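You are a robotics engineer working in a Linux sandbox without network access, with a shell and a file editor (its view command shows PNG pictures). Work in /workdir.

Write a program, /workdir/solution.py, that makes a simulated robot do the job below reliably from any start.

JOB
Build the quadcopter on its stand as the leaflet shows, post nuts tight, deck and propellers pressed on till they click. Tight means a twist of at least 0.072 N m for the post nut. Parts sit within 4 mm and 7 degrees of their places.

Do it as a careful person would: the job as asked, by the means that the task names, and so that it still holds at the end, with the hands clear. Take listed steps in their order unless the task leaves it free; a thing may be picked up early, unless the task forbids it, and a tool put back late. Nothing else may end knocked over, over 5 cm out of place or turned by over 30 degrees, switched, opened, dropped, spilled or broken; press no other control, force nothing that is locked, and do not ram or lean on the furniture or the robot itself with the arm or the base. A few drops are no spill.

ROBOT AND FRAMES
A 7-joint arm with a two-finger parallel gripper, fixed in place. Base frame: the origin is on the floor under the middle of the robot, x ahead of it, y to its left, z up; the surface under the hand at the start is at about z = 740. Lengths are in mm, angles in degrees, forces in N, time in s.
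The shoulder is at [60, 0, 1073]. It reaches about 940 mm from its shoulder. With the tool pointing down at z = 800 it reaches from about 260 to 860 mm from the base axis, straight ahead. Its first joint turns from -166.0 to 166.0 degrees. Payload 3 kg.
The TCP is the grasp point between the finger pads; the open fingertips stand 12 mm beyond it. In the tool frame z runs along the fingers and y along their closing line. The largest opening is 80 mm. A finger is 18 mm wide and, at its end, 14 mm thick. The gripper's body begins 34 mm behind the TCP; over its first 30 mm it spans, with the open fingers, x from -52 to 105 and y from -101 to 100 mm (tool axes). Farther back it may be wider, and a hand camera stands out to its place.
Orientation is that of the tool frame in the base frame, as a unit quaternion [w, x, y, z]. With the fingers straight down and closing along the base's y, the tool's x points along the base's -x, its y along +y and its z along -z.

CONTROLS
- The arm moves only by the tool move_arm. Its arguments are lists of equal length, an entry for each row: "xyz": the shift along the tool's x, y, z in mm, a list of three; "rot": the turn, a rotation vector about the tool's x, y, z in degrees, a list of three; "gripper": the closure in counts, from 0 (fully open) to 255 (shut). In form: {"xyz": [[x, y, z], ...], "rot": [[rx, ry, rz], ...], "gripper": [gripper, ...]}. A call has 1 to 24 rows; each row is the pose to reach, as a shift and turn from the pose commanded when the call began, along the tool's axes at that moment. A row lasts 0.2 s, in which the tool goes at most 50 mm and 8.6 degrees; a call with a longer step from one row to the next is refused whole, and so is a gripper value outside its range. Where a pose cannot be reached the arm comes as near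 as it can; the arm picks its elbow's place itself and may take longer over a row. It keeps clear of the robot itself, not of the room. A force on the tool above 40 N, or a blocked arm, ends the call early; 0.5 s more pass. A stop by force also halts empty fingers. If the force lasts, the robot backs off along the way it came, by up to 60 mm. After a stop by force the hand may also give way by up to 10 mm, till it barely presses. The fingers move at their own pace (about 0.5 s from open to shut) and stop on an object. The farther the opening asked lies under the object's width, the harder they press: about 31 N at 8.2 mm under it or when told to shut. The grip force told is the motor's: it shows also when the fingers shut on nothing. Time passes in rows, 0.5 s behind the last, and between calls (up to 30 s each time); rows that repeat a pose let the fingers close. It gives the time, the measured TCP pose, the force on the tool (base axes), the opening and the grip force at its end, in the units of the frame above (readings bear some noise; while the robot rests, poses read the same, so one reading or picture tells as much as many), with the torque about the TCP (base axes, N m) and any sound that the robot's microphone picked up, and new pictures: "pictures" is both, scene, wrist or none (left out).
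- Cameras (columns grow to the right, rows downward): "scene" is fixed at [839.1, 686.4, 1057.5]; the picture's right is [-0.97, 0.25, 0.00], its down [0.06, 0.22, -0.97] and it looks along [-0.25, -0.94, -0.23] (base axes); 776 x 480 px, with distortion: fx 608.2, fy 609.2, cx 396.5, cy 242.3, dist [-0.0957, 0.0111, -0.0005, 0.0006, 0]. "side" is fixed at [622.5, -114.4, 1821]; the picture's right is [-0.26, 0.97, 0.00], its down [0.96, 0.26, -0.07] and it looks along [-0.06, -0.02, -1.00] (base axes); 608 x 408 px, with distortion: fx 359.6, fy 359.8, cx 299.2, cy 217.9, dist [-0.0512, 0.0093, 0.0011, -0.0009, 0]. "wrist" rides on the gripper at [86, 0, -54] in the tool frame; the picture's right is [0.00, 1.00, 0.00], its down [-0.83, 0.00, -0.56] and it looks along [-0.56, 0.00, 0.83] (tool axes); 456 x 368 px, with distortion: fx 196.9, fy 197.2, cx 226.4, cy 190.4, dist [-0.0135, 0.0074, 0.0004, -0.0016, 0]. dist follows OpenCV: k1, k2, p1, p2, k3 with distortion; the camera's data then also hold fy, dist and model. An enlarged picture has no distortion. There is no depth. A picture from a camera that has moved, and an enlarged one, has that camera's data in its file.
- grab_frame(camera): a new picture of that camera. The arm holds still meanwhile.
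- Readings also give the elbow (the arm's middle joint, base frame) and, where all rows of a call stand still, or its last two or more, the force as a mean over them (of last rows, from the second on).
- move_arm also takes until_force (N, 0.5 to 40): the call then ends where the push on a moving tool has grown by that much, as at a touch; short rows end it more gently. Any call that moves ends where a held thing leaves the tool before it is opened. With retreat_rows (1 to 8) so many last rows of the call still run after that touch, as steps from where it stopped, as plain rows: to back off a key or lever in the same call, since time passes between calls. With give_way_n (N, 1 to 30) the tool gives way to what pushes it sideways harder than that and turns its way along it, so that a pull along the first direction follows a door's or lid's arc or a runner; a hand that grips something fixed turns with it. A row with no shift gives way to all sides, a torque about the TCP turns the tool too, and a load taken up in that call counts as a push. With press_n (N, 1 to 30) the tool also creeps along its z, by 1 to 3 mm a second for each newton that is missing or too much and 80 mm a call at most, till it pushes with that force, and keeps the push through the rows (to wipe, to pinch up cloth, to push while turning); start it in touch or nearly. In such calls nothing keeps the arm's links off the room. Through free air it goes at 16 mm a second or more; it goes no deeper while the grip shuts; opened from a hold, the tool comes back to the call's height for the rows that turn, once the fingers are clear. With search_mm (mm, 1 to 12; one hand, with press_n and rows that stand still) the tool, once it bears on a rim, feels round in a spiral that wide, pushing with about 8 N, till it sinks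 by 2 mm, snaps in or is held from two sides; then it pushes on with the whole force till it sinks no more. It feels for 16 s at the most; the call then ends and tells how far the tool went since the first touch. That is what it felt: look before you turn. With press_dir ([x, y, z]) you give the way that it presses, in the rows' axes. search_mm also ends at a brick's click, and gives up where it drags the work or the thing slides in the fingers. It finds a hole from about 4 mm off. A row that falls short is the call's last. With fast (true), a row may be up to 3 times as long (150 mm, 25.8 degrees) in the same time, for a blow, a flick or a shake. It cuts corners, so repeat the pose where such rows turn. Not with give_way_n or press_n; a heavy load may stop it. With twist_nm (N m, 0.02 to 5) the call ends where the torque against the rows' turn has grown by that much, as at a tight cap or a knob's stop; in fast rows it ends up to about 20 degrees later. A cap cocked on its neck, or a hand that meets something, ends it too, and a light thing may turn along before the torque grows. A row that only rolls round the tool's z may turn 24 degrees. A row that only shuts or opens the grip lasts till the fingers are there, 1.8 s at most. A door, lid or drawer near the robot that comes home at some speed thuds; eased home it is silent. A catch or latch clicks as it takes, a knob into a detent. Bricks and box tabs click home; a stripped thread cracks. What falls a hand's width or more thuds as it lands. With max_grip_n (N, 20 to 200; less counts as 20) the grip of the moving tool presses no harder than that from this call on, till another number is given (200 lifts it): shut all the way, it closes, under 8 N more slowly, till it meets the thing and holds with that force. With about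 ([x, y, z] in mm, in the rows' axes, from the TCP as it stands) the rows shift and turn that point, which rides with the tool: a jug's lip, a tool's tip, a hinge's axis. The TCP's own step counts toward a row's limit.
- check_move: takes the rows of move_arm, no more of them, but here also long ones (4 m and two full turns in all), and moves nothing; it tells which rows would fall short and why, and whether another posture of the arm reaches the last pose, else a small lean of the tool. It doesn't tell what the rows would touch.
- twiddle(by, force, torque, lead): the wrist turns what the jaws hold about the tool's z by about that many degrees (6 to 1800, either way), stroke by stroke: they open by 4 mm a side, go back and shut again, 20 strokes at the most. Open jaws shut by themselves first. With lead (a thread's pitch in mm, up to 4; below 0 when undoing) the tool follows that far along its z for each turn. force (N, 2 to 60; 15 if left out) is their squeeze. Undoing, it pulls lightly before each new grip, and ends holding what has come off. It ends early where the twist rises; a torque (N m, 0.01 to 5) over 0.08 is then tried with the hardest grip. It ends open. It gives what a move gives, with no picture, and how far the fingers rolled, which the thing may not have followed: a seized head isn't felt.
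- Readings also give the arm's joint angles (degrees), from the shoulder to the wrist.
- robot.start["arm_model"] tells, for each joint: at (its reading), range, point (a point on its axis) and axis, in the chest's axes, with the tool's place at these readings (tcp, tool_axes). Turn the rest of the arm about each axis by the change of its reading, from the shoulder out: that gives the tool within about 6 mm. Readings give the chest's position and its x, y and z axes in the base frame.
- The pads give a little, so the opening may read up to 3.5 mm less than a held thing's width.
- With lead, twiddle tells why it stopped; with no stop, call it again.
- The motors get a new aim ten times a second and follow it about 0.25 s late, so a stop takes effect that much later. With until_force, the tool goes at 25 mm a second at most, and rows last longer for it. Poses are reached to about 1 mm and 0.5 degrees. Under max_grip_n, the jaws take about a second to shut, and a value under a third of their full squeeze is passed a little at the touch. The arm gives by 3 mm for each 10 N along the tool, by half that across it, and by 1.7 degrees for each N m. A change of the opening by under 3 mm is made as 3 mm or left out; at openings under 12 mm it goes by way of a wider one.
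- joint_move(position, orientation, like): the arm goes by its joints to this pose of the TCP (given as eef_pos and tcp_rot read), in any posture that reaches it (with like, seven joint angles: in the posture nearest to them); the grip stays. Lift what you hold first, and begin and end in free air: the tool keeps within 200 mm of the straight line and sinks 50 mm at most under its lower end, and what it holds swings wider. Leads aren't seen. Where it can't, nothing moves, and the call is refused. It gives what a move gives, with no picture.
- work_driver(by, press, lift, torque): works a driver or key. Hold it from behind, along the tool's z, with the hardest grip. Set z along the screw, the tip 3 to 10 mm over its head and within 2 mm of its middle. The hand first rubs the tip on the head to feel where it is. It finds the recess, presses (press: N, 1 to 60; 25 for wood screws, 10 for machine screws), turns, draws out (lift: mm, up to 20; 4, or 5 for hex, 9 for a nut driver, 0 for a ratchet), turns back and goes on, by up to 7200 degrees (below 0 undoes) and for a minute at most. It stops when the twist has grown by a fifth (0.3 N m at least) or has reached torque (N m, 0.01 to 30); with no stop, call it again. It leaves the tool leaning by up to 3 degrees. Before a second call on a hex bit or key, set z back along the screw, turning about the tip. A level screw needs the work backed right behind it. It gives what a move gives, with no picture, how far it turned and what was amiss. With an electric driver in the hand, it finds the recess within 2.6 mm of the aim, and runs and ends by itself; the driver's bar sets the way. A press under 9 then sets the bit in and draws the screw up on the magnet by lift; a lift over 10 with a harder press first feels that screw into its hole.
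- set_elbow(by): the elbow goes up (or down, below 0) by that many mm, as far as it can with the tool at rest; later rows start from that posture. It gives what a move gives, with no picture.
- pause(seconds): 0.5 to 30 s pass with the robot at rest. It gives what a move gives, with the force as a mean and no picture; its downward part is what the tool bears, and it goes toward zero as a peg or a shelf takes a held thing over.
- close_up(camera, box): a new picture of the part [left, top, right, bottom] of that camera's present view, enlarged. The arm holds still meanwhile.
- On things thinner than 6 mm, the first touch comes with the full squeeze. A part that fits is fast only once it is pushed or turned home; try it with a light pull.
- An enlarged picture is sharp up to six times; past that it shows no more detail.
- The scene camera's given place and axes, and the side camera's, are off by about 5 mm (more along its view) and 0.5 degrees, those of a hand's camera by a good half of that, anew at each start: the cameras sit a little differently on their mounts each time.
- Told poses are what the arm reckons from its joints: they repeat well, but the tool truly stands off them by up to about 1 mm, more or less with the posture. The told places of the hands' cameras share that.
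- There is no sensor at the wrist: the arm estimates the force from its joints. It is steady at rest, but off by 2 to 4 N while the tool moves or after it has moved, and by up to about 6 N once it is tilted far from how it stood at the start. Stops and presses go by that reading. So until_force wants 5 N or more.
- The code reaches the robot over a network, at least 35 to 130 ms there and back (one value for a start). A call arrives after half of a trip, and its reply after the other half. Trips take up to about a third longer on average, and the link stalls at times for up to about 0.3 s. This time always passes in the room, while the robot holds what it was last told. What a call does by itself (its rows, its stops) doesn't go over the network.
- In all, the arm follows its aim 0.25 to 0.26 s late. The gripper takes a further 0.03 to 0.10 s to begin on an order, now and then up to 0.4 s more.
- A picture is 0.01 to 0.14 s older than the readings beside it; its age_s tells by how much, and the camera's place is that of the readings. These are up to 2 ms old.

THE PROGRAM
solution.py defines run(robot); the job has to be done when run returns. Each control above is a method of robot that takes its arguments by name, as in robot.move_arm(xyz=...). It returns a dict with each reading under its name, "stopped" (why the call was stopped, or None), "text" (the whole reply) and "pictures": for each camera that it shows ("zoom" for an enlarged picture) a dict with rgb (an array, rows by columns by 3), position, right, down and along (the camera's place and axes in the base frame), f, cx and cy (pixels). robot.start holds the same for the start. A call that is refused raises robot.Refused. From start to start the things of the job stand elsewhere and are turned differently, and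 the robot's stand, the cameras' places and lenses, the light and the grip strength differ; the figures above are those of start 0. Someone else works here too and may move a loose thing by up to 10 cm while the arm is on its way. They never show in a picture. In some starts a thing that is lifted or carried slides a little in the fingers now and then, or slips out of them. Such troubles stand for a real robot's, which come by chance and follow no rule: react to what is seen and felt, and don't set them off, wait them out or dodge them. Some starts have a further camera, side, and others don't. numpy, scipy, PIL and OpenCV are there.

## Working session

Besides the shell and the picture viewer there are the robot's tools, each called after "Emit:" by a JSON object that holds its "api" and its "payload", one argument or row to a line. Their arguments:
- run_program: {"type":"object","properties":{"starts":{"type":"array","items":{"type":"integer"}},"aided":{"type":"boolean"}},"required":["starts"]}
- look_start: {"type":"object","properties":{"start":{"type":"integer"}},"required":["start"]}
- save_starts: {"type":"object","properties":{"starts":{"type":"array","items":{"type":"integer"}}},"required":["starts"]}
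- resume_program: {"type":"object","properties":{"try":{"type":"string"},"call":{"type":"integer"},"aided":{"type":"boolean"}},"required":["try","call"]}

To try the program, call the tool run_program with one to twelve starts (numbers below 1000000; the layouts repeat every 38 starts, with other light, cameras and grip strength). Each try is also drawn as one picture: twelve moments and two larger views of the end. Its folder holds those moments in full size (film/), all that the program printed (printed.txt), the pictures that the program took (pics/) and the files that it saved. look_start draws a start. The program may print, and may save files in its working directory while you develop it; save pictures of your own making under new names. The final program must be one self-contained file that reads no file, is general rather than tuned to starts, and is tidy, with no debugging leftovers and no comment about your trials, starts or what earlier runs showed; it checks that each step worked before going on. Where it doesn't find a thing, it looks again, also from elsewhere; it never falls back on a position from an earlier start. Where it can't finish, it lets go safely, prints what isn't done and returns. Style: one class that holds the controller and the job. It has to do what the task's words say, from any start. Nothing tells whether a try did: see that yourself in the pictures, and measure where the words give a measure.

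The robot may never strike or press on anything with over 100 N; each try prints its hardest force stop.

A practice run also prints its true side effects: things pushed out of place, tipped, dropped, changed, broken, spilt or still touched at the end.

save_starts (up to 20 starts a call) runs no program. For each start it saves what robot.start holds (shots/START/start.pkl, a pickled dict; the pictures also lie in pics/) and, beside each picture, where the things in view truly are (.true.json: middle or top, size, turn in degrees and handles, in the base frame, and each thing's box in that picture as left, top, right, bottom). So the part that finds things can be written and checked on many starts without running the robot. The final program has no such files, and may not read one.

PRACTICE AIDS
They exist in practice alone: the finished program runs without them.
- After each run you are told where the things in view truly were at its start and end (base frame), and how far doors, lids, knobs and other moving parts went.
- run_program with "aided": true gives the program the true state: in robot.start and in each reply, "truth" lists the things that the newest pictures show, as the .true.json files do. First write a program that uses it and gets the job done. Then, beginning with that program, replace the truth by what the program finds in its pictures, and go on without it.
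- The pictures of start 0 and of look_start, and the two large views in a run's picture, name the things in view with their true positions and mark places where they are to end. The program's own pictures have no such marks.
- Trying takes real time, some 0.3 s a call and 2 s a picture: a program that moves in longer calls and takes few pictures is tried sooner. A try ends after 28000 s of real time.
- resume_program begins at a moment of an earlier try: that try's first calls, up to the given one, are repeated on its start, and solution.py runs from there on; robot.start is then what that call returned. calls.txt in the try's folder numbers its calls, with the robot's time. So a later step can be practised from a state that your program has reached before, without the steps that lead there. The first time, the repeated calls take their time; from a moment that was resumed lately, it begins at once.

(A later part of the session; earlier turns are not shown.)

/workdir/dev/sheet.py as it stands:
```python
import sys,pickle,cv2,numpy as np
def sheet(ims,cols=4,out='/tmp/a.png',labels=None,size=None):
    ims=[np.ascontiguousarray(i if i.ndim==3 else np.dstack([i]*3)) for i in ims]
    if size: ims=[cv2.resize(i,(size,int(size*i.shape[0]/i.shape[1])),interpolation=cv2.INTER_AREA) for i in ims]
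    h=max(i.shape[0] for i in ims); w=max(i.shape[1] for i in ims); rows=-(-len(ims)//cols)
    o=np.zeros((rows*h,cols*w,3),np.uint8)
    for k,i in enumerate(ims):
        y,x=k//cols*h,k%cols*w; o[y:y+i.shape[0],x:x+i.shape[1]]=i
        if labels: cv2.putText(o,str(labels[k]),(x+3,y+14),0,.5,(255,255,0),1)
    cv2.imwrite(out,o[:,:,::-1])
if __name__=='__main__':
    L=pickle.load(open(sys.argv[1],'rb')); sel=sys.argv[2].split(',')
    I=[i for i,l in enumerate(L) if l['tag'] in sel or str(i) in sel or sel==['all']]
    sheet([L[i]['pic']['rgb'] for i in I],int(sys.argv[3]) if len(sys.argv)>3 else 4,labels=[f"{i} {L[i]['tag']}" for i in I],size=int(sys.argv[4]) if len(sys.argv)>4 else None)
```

```bash
cd /workdir/runs; cut -c1-210 009_start7/log.txt | grep -v '^ *File\|^    \|Traceback' ; echo; cut -c1-210 009_start4/log.txt | grep -v '^ *File\|^    \|Traceback' | tail -32
```

```text
[38 t44] SAVE ready cpu 8
[38 t44] 18 ['stopped', 'text', 'clock', 'eef_pos', 'tcp_rot', 'wrist_force', 'torque', 'gripper_width', 'grasp_force', 'joint angles', 'elbow', 'chest position', 'chest axes', 'pictures']
[43 t54] locate plate [ 101.98 -142.53   -0.23] yaw -158.9 tilt 0.1 moved 1.1 fits 9 shown 0.83 o001
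[43 t54] grasp plate grip [24.   0.  12.2] yaw -0 lean 0 w 55.8 o 65.8
[51 t66]   descend left 0.06 err [-0.14 -0.12 -0.06  0.06 -0.34 -0.02] F [-0.7 -0.4  0.1]
[54 t69]   held plate w 54.9 d [-0.22  0.47  0.58 -0.18 -0.   -0.17] dp [-0.23  0.44  0.58] fits 31 shown 0.78 o002
[56 t74]   held plate w 54.9 d [ 0.83 -0.99 -0.2   0.04 -0.24 -0.03] dp [ 0.78 -1.01 -0.1 ] fits 1 shown 0.76 o003
[57 t74]   base stand [-0.35  0.19  0.04 -0.03  0.01  0.03] shown 0.82 o004
[62 t78]   held plate w 54.9 d [ 0.15  0.02  0.02  0.09  0.02 -0.12] dp [ 0.15 -0.05  0.01] fits 1 shown 0.76 o005
[63 t78]   base stand [ 0.03  0.08 -0.01 -0.01  0.02  0.02] shown 0.77 o006
[68 t84]   descend left 1.62 err [ 0.18 -0.15 -1.62 -0.05 -0.06 -0.05] F [-1.1 -1.2  3.4]
[73 t89] inspect plate [-0.19 -0.39  0.85  0.04 -0.11 -0.04] shown 0.83 o007
[73 t89] SAVE 1 cpu 10
[79 t97] locate red arm [-120.05 -343.58   -0.06] yaw 2.6 tilt 0.1 moved 3.0 fits 9 shown 0.83 o008
[79 t97] grasp red arm grip [53.83 -0.62 21.92] yaw 30 lean 15 w 27.2 o 37.2
[87 t108]   descend left 0.08 err [ 0.26 -0.52 -0.01 -0.27  0.25 -0.13] F [-0.4  0.4 -1.3]
[90 t111]   held red arm w 26.3 d [ 0.01 -0.49  0.07  0.08 -0.07 -0.07] dp [ 0.   -0.58  0.15] fits 1 shown 0.83 o009
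[95 t117]   held red arm w 26.3 d [-0.29  0.31 -0.05 -0.02  0.    0.09] dp [-0.33  0.38 -0.06] fits 1 shown 0.85 o010
[97 t119]   descend left 0.43 err [ 0.14 -0.24 -0.4  -0.01  0.01 -0.08] F [-0.7 -0.1  1.5]
[99 t122] set down red arm [  -9.79 -200.41    0.01] yaw 2.4 tilt 0.1
[104 t126] locate red arm [  -8.95 -201.15   -0.84] yaw 2.3 tilt 0.1 moved 1.4 fits 9 shown 0.80 o011
[104 t126] grasp red arm grip [-0.   0.  13.2] yaw -0 lean 0 w 14.2 o 24.2
[112 t135]   descend left -0.41 err [-0.27  0.1   0.41  0.   -0.11  0.07] F [-0.1 -0.3  0.1]
[115 t138]   held red arm w 12.7 d [ 0.97 -0.49 -1.42 -0.1  -0.89 -0.43] dp [ 0.77 -0.47 -1.41] fits 31 shown 0.73 o012
[117 t140]   held red arm w 12.7 d [0.42 0.26 0.19 0.04 0.15 0.22] dp [0.46 0.25 0.19] fits 1 shown 0.69 o013
[118 t140]   base plate [-0.37 -0.05 -0.02 -0.01  0.02  0.08] shown 0.76 o014
[123 t144]   held red arm w 12.7 d [-0.01  0.12  0.02  0.   -0.06  0.12] dp [-0.02  0.12  0.02] fits 1 shown 0.79 o015
[124 t144]   base plate [ 0.09 -0.03 -0.11 -0.01  0.02  0.  ] shown 0.78 o016
[129 t150]   descend left 0.28 err [ 0.39  0.05 -0.28  0.1   0.09 -0.02] F [-0.8 -0.9 -1.4]
[134 t156] inspect red arm [-0.18 -0.81  0.06  0.14 -0.19  0.03] shown 0.72 o017
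[134 t156] SAVE 2 cpu 12
[140 t162] locate red arm [ 159.96 -281.72   -0.68] yaw -86.2 tilt 0.1 moved 1.5 fits 9 shown 0.82 o018
[140 t162] grasp red arm grip [54.9 -0.  20. ] yaw 90 lean 0 w 27.2 o 37.2
[148 t172]   descend left 0.57 err [ 0.14 -0.48 -0.57 -0.11 -0.   -0.06] F [-0.9 -0.3  0. ]
[151 t175]   held red arm w 26.5 d [-0.43 -0.08 -0.   -0.04  0.06 -0.21] dp [-0.21 -0.07 -0.04] fits 31 shown 0.75 o019
[155 t179]   held red arm w 26.5 d [ 0.14 -0.21  0.07 -0.04  0.11  0.12] dp [ 0.07 -0.19  0.03] fits 1 shown 0.77 o020
[157 t181]   descend left 0.18 err [-0.85 -0.14 -0.17 -0.08  0.06 -0.11] F [-0.2 -0.5  0.3]
[159 t184] set down red arm [  39.34 -170.22    0.01] yaw -86.1 tilt 0.1
[164 t187] locate red arm [  40.07 -170.51    0.43] yaw -86.4 tilt 0.1 moved 0.9 fits 2 shown 0.87 o021
[164 t187] grasp red arm grip [-0.   0.  13.2] yaw -0 lean 0 w 14.2 o 24.2
[172 t197]   descend left -0.65 err [-0.11 -0.32  0.65 -0.41  0.23 -0.14] F [-0.7 -1.9 -0.8]
[175 t199]   held red arm w 12.7 d [-0.4   0.04 -0.07 -0.01 -0.21 -0.36] dp [-0.44  0.05 -0.07] fits 31 shown 0.74 o022
[177 t202]   held red arm w 12.7 d [ 0.09 -0.48 -0.06 -0.01 -0.21 -0.03] dp [ 0.04 -0.48 -0.06] fits 1 shown 0.74 o023
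[178 t202]   base plate [ 0.13 -0.02  0.08  0.01  0.01 -0.14] shown 0.78 o024
[183 t205]   held red arm w 12.7 d [ 0.3  -0.01 -0.01 -0.   -0.3   0.07] dp [ 0.24 -0.01 -0.01] fits 1 shown 0.73 o025
[184 t205]   base plate [-0.08  0.07 -0.06  0.   -0.01  0.  ] shown 0.81 o026
[189 t212]   descend left 0.1 err [ 0.43  0.23 -0.09 -0.04 -0.29  0.07] F [-0.5 -0.8  0.3]
[194 t217] inspect red arm [-0.64  0.33  0.45  0.26  0.02 -0.15] shown 0.73 o027
[194 t217] SAVE 3 cpu 14
[200 t224] locate black arm [  74.98 -309.54   -0.63] yaw 70.7 tilt 0.1 moved 3.7 fits 9 shown 0.77 o028
[200 t224] grasp black arm grip [-0.   0.  13.2] yaw -0 lean 0 w 14.2 o 24.2
[208 t238]   descend left 0.53 err [ 0.05 -0.36 -0.53 -0.23  0.12 -0.05] F [-0.5 -0.8 -0.3]
[211 t241]   held black arm w 12.7 d [-0.02  0.23 -0.06  0.02 -0.48 -0.29] dp [-0.14  0.23 -0.06] fits 31 shown 0.76 o029
[213 t248]   held black arm w 12.7 d [-0.36  0.54 -0.03  0.03  0.11  0.15] dp [-0.33  0.53 -0.03] fits 1 shown 0.69 o030
[214 t248]   base plate [-0.08 -0.16 -0.27 -0.01 -0.01  0.08] shown 0.83 o031
[219 t252]   held black arm w 12.7 d [-0.06 -0.06 -0.03 -0.03 -0.03 -0.05] dp [-0.07 -0.05 -0.03] fits 1 shown 0.64 o032
[220 t252]   base plate [-0.03  0.09  0.08  0.   -0.02 -0.01] shown 0.84 o033
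[225 t259]   descend left 0.6 err [-0.03  0.06 -0.6  -0.05 -0.08  0.01] F [-1.9 -1.1  2. ]
[230 t264] inspect black arm [-0.76 -0.21  0.6  -0.28 -0.13 -0.54] shown 0.74 o034
[230 t264] SAVE 4 cpu 15
[236 t270] locate black arm [-144.74 -197.75    0.02] yaw -107.8 tilt 0.1 moved 7.1 fits 9 shown 0.81 o035
[236 t270] grasp black arm grip [-0.   0.  13.2] yaw -0 lean 0 w 14.2 o 24.2
[244 t280]   descend left 0.47 err [ 0.83 -0.57 -0.47 -0.07  0.09 -0.04] F [-2.1 -1.  -0.7]
[247 t282]   held black arm w 12.7 d [-0.29  0.06 -0.03  0.01 -0.25 -0.28] dp [-0.35  0.06 -0.04] fits 31 shown 0.72 o036
[250 t286]   held black arm w 12.7 d [ 0.23 -0.02  0.08 -0.02 -0.07  0.41] dp [ 0.22 -0.03  0.08] fits 1 shown 0.77 o037
[251 t286]   base plate [ 0.14  0.21  0.06  0.   -0.01 -0.  ] shown 0.86 o038
[256 t290]   held black arm w 12.7 d [ 0.44 -0.02  0.1   0.02 -0.01 -0.2 ] dp [ 0.43 -0.02  0.1 ] fits 1 shown 0.70 o039
[257 t290]   base plate [ 0.02  0.09 -0.04  0.01 -0.   -0.04] shown 0.86 o040
[262 t296]    stopped: stopped in row 10: the force on the tool changed by as much as was asked; the commanded pose now lies on the row's line, as far along as the tool got F [-1.  -0.3 -1. ]
[262 t296]   descend left 0.56 err [ 0.17  0.48 -0.55 -0.31 -0.19 -0.23] F [-1.  -0.3 -1. ]
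[267 t301] inspect black arm [-0.53  0.75  0.51  0.28 -0.49  0.59] shown 0.68 o041
[267 t301] SAVE 5 cpu 16
[272 t305] locate power board [-49.93 178.86   9.49] yaw -2.4 tilt 0.1 moved 4.0 fits 2 shown 0.91 o042
[272 t305] grasp power board grip [0.  0.  9.5] yaw -90 lean 0 w 53.9 o 63.9
[280 t317]   descend left 0.21 err [ 0.2  -0.68 -0.21 -0.16  0.17 -0.19] F [-0.9 -2.1 -1. ]
[283 t320]   held power board w 52.8 d [-0.22 -0.18 -0.91  0.14 -0.34 -0.07] dp [-0.28 -0.21 -0.91] fits 31 shown 0.79 o043
[287 t325]   held power board w 52.8 d [ 0.4   0.55  0.55 -0.07  0.41  0.03] dp [0.47 0.56 0.55] fits 31 shown 0.72 o044
[288 t325]   base plate [ 0.07 -0.18 -0.09  0.    0.    0.06] shown 0.89 o045
[293 t329]   held power board w 52.8 d [ 0.37  0.06 -0.01  0.03 -0.17  0.18] dp [ 0.34  0.05 -0.01] fits 1 shown 0.86 o046
[294 t329]   base plate [ 0.1   0.01 -0.08  0.    0.01  0.01] shown 0.86 o047
[299 t336]    stopped: stopped in row 11: the force on the tool changed by as much as was asked; the commanded pose now lies on the row's line, as far along as the tool got F [-0.7 -0.4  0.7]
[299 t336]   descend left 2.36 err [-0.05  0.6  -2.36 -0.15 -0.08 -0.04] F [-0.7 -0.4  0.7]
[304 t339]   held power board w 52.8 d [-0.18  0.02 -0.06  0.04  0.1  -0.11] dp [-0.17  0.01 -0.06] fits 1 shown 0.89 o048
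[305 t339]   base plate [-0.28 -0.15  0.   -0.    0.    0.  ] shown 0.85 o049
[310 t343]   held power board w 52.8 d [ 0.21  0.47  0.04  0.   -0.04  0.19] dp [0.2  0.47 0.04] fits 1 shown 0.88 o050
[311 t343]   base plate [ 0.03 -0.01 -0.03 -0.    0.01 -0.05] shown 0.82 o051
[316 t350]    stopped: stopped in row 11: the force on the tool changed by as much as was asked; the commanded pose now lies on the row's line, as far along as the tool got F [-0.9 -0.2  1.1]
[316 t350]   descend left 2.31 err [-0.28  0.22 -2.31 -0.22 -0.01 -0.01] F [-0.9 -0.2  1.1]
[321 t354]   held power board w 52.8 d [ 0.26  0.    0.09  0.02  0.06 -0.2 ] dp [ 0.27 -0.    0.09] fits 1 shown 0.82 o052
[322 t354]   base plate [ 0.11 -0.2  -0.08 -0.    0.    0.01] shown 0.87 o053
[327 t358]   held power board w 52.8 d [ 0.13 -0.14  0.04  0.01 -0.1   0.01] dp [ 0.11 -0.14  0.04] fits 1 shown 0.80 o054
[328 t358]   base plate [ 0.01  0.03 -0.   -0.   -0.    0.03] shown 0.77 o055
[333 t364]    stopped: stopped in row 10: the force on the tool changed by as much as was asked; the commanded pose now lies on the row's line, as far along as the tool got F [-0.6 -1.7  1. ]
[333 t364]   descend left 2.38 err [-0.22  0.12 -2.38  0.15 -0.28 -0.04] F [-0.6 -1.7  1. ]
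quad.Setback: the power board does not go into its seat


[181 t207]   held black arm w 12.9 d [ 0.03  0.14  0.01  0.01 -0.06  0.3 ] dp [0.02 0.14 0.01] fits 31 shown 0.62 o026
[183 t211]   held black arm w 12.9 d [-0.39  0.12 -0.03  0.01  0.05 -0.04] dp [-0.38  0.11 -0.03] fits 1 shown 0.58 o027
[184 t211]   base plate [ 0.06  0.83 -0.08 -0.    0.01  0.47] shown 0.63 o028
[189 t214]   held black arm w 12.9 d [-0.01  0.09  0.    0.   -0.08 -0.04] dp [-0.03  0.09  0.  ] fits 1 shown 0.64 o029
[190 t214]   base plate [-0.35  0.09  0.08  0.   -0.02  0.04] shown 0.56 o030
[195 t221]   descend left 0.45 err [ 0.06 -0.03 -0.45  0.11  0.07  0.27] F [-0.1 -1.5  3.1]
[200 t226] inspect black arm [-1.   -0.56  1.19  0.18 -0.16  0.25] shown 0.76 o031
[200 t226] SAVE 4 cpu 14
[205 t230] locate black arm [  18.74 -253.73    0.53] yaw 20.8 tilt 0.1 moved 5.6 fits 2 shown 0.87 o032
[205 t230] grasp black arm grip [-0.   0.  13.2] yaw -0 lean 0 w 14.2 o 24.2
[213 t243]   descend left 0.21 err [-0.35  0.47 -0.21  0.35  0.09  0.13] F [ 0.4 -0.5  0.7]
[216 t246]   held black arm w 12.9 d [-0.47 -0.25  2.4  -0.09  0.6   0.15] dp [-0.34 -0.23  2.4 ] fits 31 shown 0.70 o033
[218 t250]   held black arm w 12.9 d [-1.4   0.83 -0.54  0.15 -1.43 -0.1 ] dp [-1.78  0.8  -0.55] fits 31 shown 0.76 o034
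[219 t250]   base plate [ 0.97 -0.03  0.03  0.01  0.01 -0.08] shown 0.82 o035
[224 t254]   held black arm w 12.9 d [ 0.15  0.1  -0.02  0.01 -0.11 -0.25] dp [ 0.12  0.11 -0.02] fits 31 shown 0.66 o036
[225 t254]   base plate [ 0.03 -0.08  0.    0.01  0.01  0.01] shown 0.82 o037
[230 t260]    stopped: stopped in row 6: the force on the tool changed by as much as was asked; the commanded pose now lies on the row's line, as far along as the tool got F [-1.  -1.3  2.4]
[230 t260]   descend left 12.86 err [  0.81  -0.49 -12.85  -0.21   0.22  -0.35] F [-1.  -1.3  2.4]
[233 t262]   held black arm w 12.9 d [-0.33 -0.24 -0.07 -0.02  0.1   0.19] dp [-0.31 -0.24 -0.07] fits 1 shown 0.78 o038
[234 t262]   base plate [-0.08 -0.   -0.05  0.01  0.01 -0.01] shown 0.82 o039
[239 t266]   held black arm w 12.9 d [0.22 0.19 0.04 0.01 0.05 0.06] dp [0.23 0.18 0.05] fits 1 shown 0.74 o040
[240 t266]   base plate [-0.01 -0.01 -0.04  0.01  0.02  0.01] shown 0.82 o041
[245 t271]    stopped: stopped in row 5: the force on the tool changed by as much as was asked; the commanded pose now lies on the row's line, as far along as the tool got F [-2.7  0.   2. ]
[245 t271]   descend left 13.07 err [  0.03  -0.21 -13.07   0.24   0.06  -0.11] F [-2.7  0.   2. ]
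[248 t273]   held black arm w 12.9 d [-0.35  0.02 -0.11  0.   -0.06 -0.  ] dp [-0.37  0.02 -0.12] fits 1 shown 0.76 o042
[249 t273]   base plate [-0.32 -0.03  0.04  0.    0.01 -0.01] shown 0.80 o043
[254 t277]   held black arm w 12.9 d [-0.12  0.42 -0.02  0.03  0.02 -0.36] dp [-0.11  0.42 -0.01] fits 1 shown 0.69 o044
[255 t277]   base plate [0.04 0.   0.01 0.01 0.01 0.  ] shown 0.81 o045
[260 t282]    stopped: stopped in row 6: the force on the tool changed by as much as was asked; the commanded pose now lies on the row's line, as far along as the tool got F [ 0.  -1.1  1.5]
[260 t282]   descend left 13.05 err [ -0.32  -0.59 -13.06   0.    -0.22  -0.  ] F [ 0.  -1.1  1.5]
quad.Setback: the black arm does not go into its seat
```

```bash
cd /workdir/runs; cat > ../dev/ov.py <<'E'
import sys,glob,cv2,numpy as np
from sheet import sheet
d=sys.argv[1]; ims=[];L=[]
for k in sys.argv[2].split(','):
    for f in sorted(glob.glob(f'/workdir/runs/{d}/o{int(k):03d}_*.jpg')):
        im=cv2.imread(f)[:,:,::-1]
        for j in range(im.shape[1]//456): ims.append(im[:,j*456:(j+1)*456]); L.append(f.split('/')[-1][:-4])
sheet(ims,int(sys.argv[3]) if len(sys.argv)>3 else 4,labels=L,size=int(sys.argv[4]) if len(sys.argv)>4 else None)
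E
../dev/py ../dev/ov.py 009_start7 1,2,6,12,16,41,46,47; cat 009_start7/pics/056_zoom.json 2>/dev/null || cat $(ls 009_start7/pics/*zoom.json | sed -n 30p); sed -n 52,58p 009_start7/calls.txt | cut -c1-300
```

```text
{"position": [481.2, 297.5, 923.2], "right": [-0.8689, -0.4949, -0.0039], "down": [-0.4523, 0.7908, 0.4125], "along": [-0.2012, 0.3602, -0.9109], "f": 499.0, "cx": 239.6, "cy": 283.0, "age_s": 0.038}52 68.8 s move_arm
53 68.9 s close_up
54 74.4 s joint_move
55 74.5 s close_up
56 74.6 s close_up
57 75.8 s move_arm
58 76.6 s move_arm
```

View /tmp/a.png

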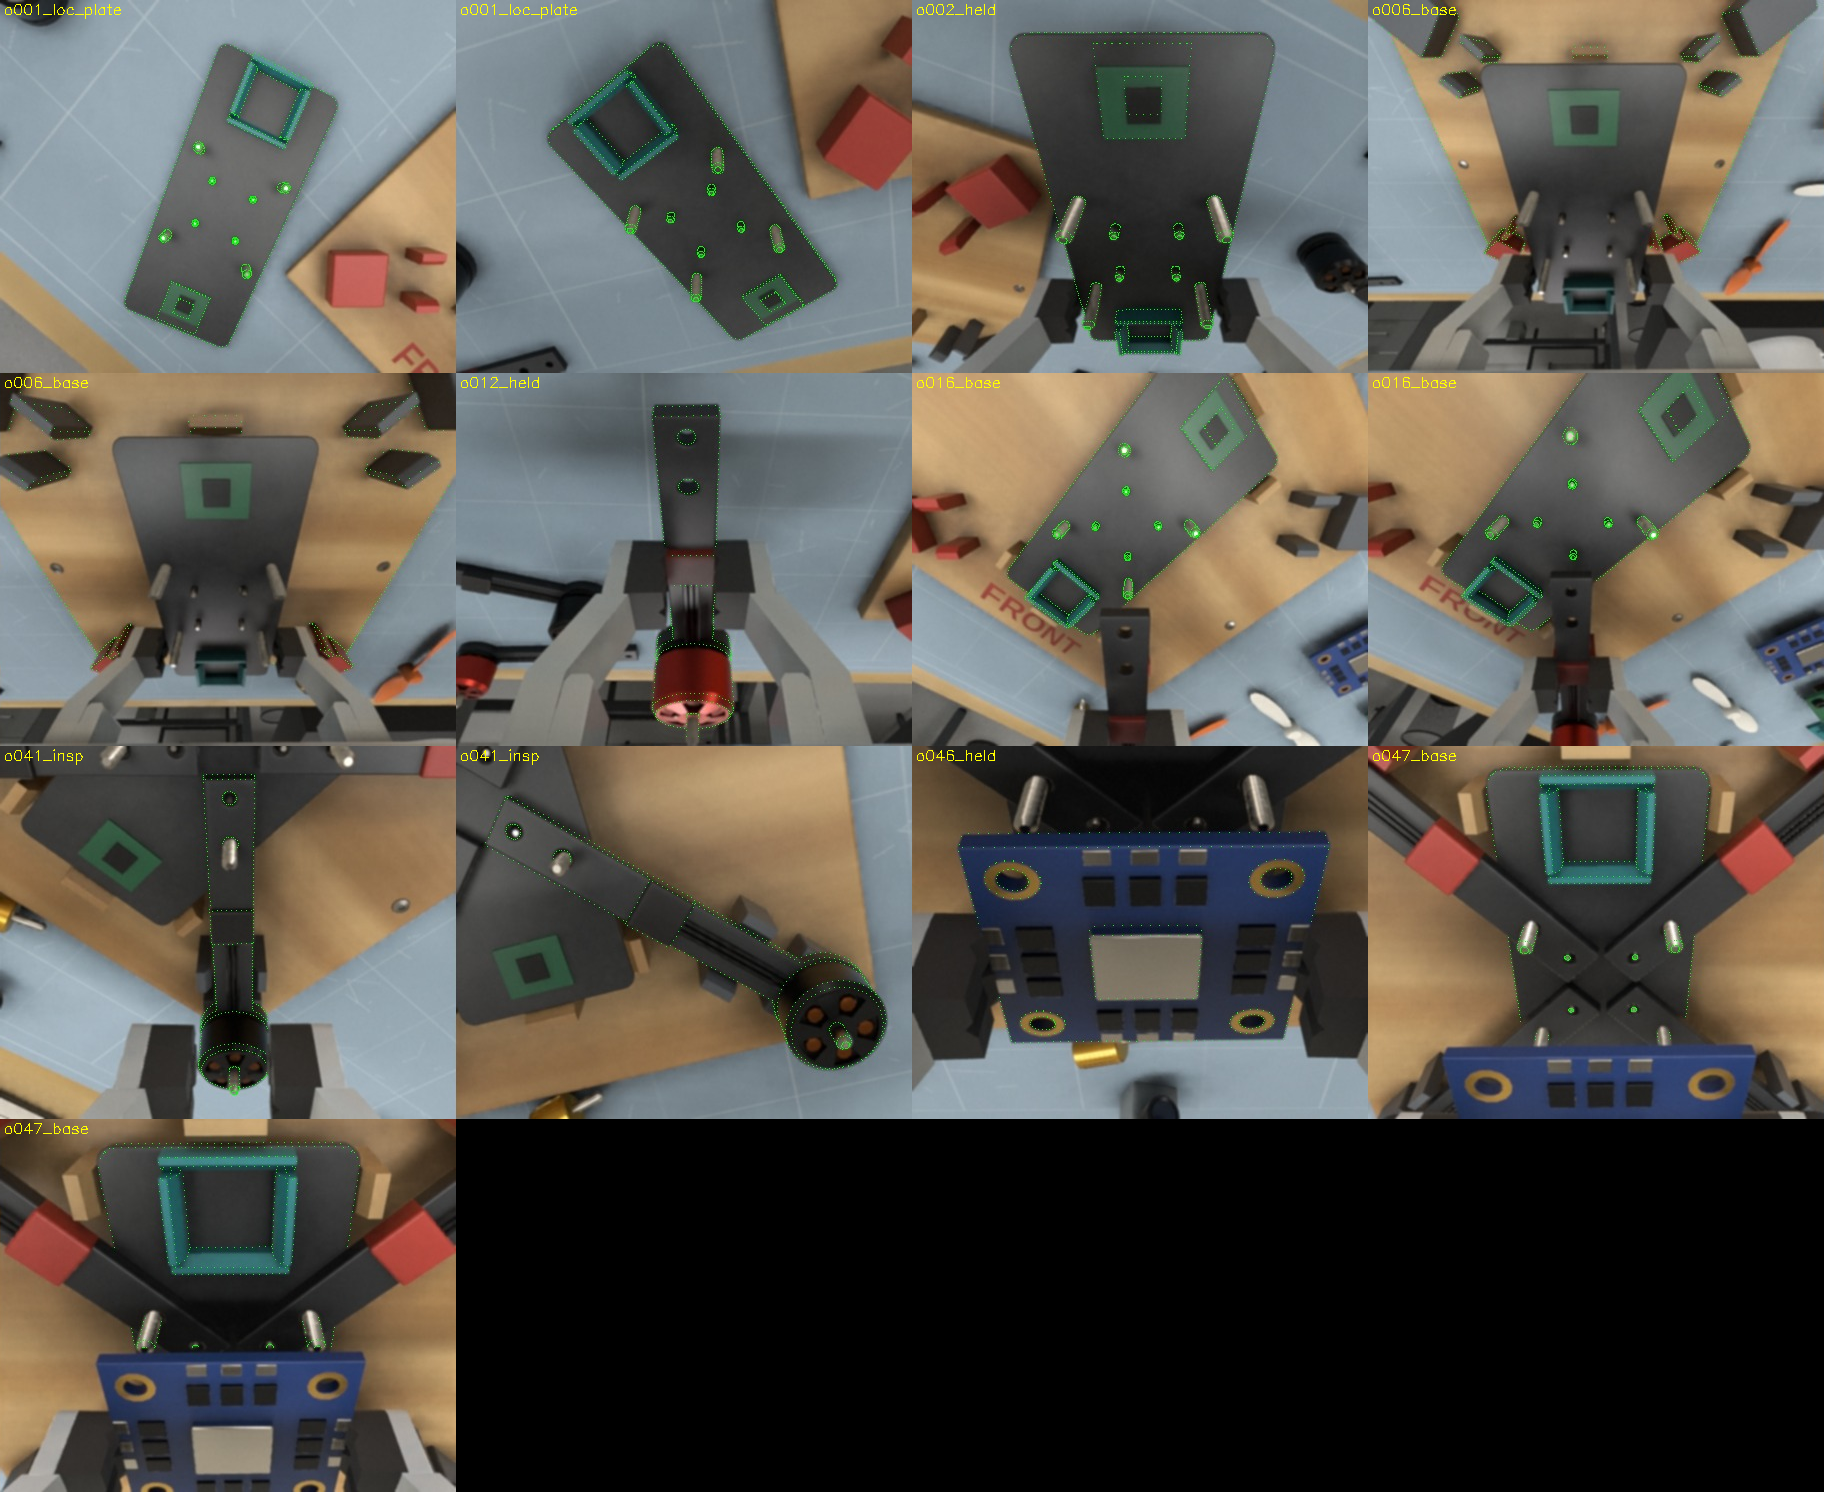

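```bash
cd /workdir/runs; ../dev/py ../dev/ov.py 009_start4 32,33,34,36,37,44,28,30 4; grep -n "base\|held\|inspect" 009_start4/log.txt | head -24 | cut -c1-170
```

```text
6:[51 t63]   held plate w 54.9 d [ 0.12  0.05  0.97  0.1  -0.05  0.06] dp [0.11 0.03 0.97] fits 31 shown 0.78 o002
7:[55 t71]   held plate w 54.9 d [-1.55 -0.   -0.09  0.14 -0.09 -0.11] dp [-1.57 -0.03 -0.1 ] fits 31 shown 0.81 o003
8:[56 t71]   base stand [-0.24 -0.03 -0.27  0.01  0.06  0.02] shown 0.89 o004
9:[61 t75]   held plate w 54.9 d [ 0.    0.19 -0.16  0.06  0.01  0.01] dp [ 0.01  0.17 -0.16] fits 1 shown 0.81 o005
10:[62 t75]   base stand [ 0.01  0.01 -0.06  0.01  0.06 -0.  ] shown 0.84 o006
12:[72 t86] inspect plate [-0.24 -0.34  0.34 -0.24 -0.36  0.32] shown 0.81 o007
17:[88 t103]   held red arm w 12.9 d [ 0.29  0.1   0.    0.   -0.02  0.32] dp [0.28 0.11 0.  ] fits 31 shown 0.66 o009
18:[90 t106]   held red arm w 12.9 d [ 0.24  0.09  0.04  0.   -0.01  0.25] dp [0.24 0.09 0.04] fits 1 shown 0.59 o010
19:[91 t106]   base plate [-0.09 -0.13  0.24  0.01  0.01  0.06] shown 0.81 o011
20:[96 t110]   held red arm w 12.9 d [ 0.13  0.07 -0.   -0.   -0.06 -0.29] dp [ 0.12  0.07 -0.  ] fits 1 shown 0.72 o012
21:[97 t110]   base plate [-0.03 -0.03 -0.1   0.02  0.02  0.04] shown 0.78 o013
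23:[107 t122] inspect red arm [-0.24 -0.7   0.89 -0.4  -0.22  0.55] shown 0.80 o014
28:[123 t145]   held red arm w 12.9 d [-0.62 -0.13  1.08 -0.09 -0.74 -0.14] dp [-0.79 -0.11  1.08] fits 31 shown 0.73 o016
29:[125 t147]   held red arm w 12.9 d [0.11 0.51 0.11 0.05 0.12 0.12] dp [0.14 0.5  0.11] fits 1 shown 0.75 o017
30:[126 t147]   base plate [ 0.38 -0.12  0.07  0.01 -0.01 -0.46] shown 0.79 o018
31:[130 t150]   held red arm w 12.9 d [-0.11 -0.18 -0.03 -0.03  0.06 -0.09] dp [-0.1  -0.17 -0.03] fits 1 shown 0.70 o019
32:[131 t150]   base plate [-0.15  0.04  0.09  0.02  0.01 -0.01] shown 0.81 o020
34:[141 t162] inspect red arm [-0.42  1.06 -0.01  0.41  0.15 -0.07] shown 0.75 o021
39:[158 t182]   held black arm w 26.6 d [ 0.45 -0.05  0.11 -0.02  0.01  0.32] dp [ 0.15 -0.05  0.09] fits 1 shown 0.80 o023
40:[161 t185]   held black arm w 26.6 d [-0.48 -0.07 -0.06  0.08  0.09 -0.06] dp [-0.38 -0.1   0.02] fits 1 shown 0.78 o024
47:[181 t207]   held black arm w 12.9 d [ 0.03  0.14  0.01  0.01 -0.06  0.3 ] dp [0.02 0.14 0.01] fits 31 shown 0.62 o026
48:[183 t211]   held black arm w 12.9 d [-0.39  0.12 -0.03  0.01  0.05 -0.04] dp [-0.38  0.11 -0.03] fits 1 shown 0.58 o027
49:[184 t211]   base plate [ 0.06  0.83 -0.08 -0.    0.01  0.47] shown 0.63 o028
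50:[189 t214]   held black arm w 12.9 d [-0.01  0.09  0.    0.   -0.08 -0.04] dp [-0.03  0.09  0.  ] fits 1 shown 0.64 o029
```

View /tmp/a.png

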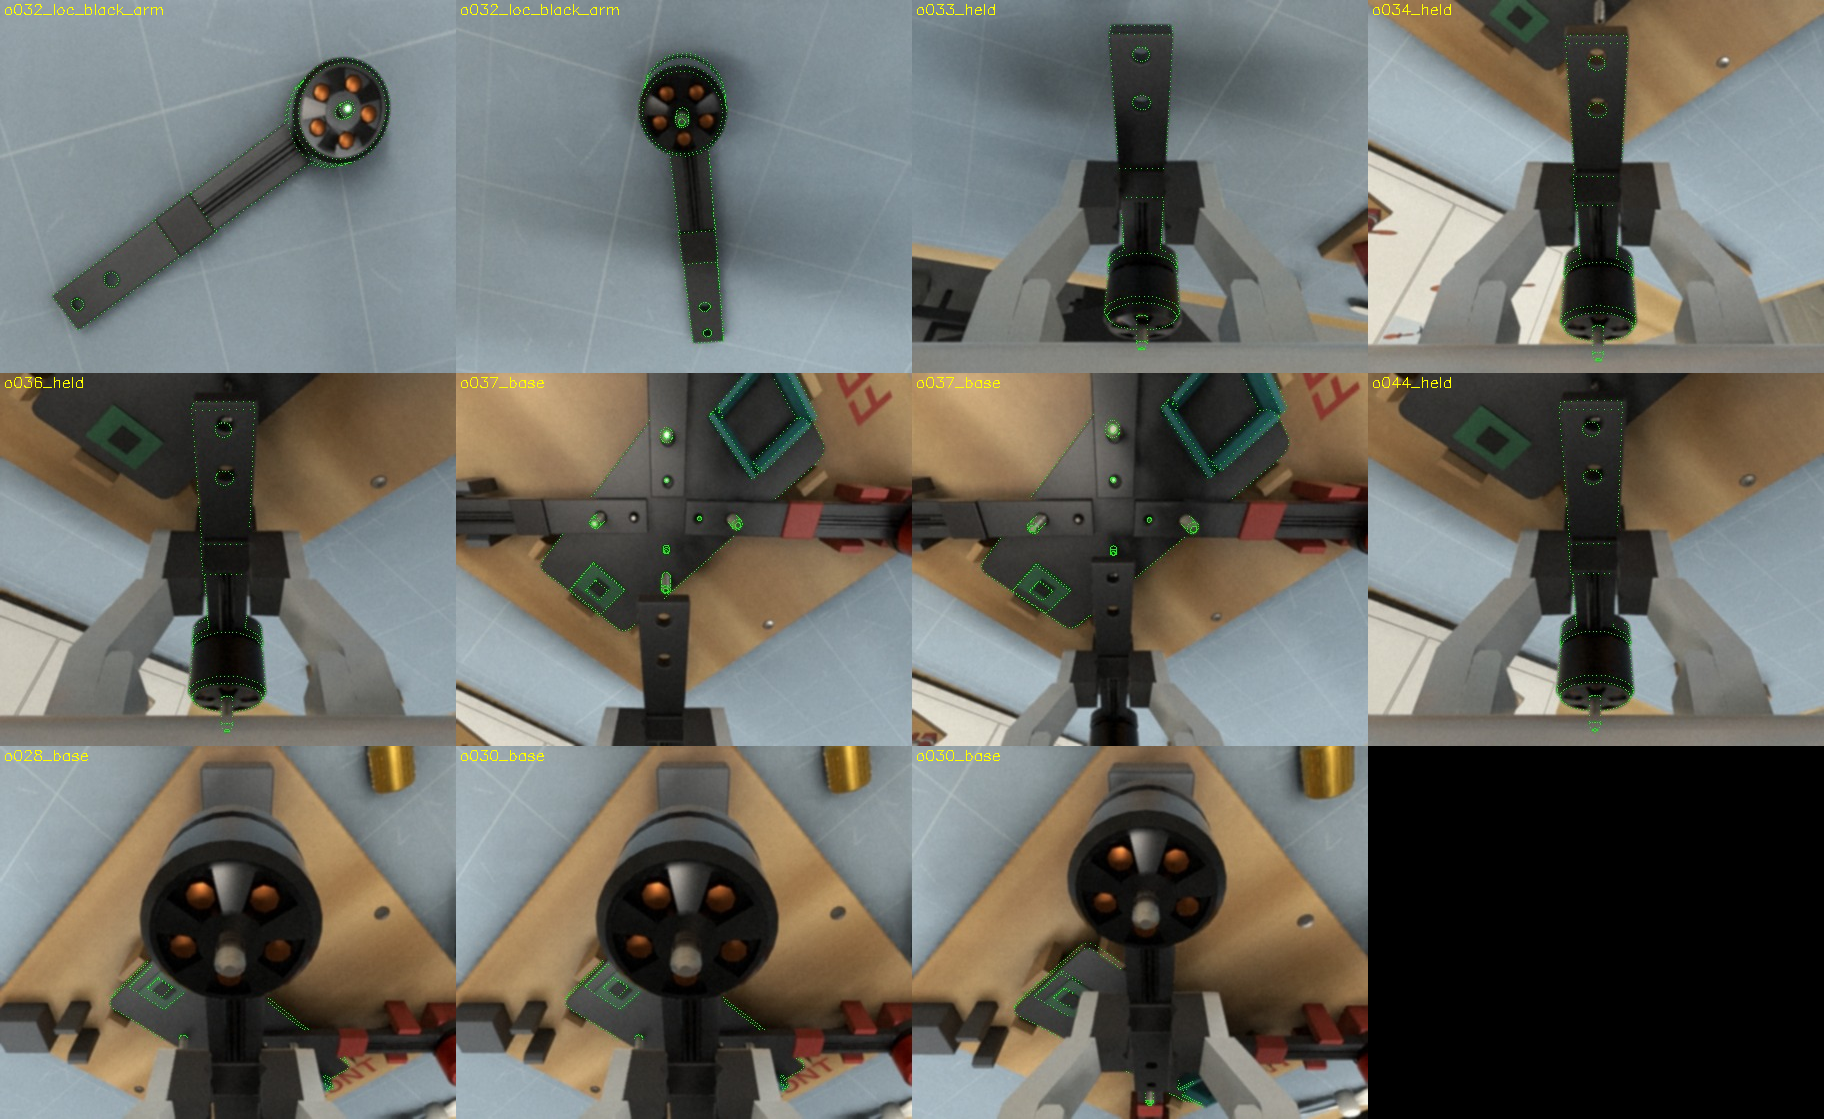

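```bash
cd /workdir; ls; ls dev runs; wc -l dev/p*.py
```

```text
dev
pics
runs
shots
solution.py
start0
dev:
__pycache__
ba.py
c7.pkl
c7b.pkl
c7c.pkl
devrun.py
dims.py
fitdev.py
geo.py
lib.py
mk.sh
off.py
ov.py
p1.py
p2.py
p3.py
p4.py
p5.py
py
quad.py
shapes.py
sheet.py
x7.npy

runs:
002_start0
003_start0
004_start7
005_start7
006_start7
007_start16
007_start7
008_start0
008_start1
008_start10
008_start11
008_start2
008_start3
008_start4
008_start5
008_start6
008_start7
008_start8
008_start9
009_start4
009_start7
  309 dev/p1.py
  524 dev/p2.py
  101 dev/p3.py
  296 dev/p4.py
   15 dev/p5.py
 1245 total
```

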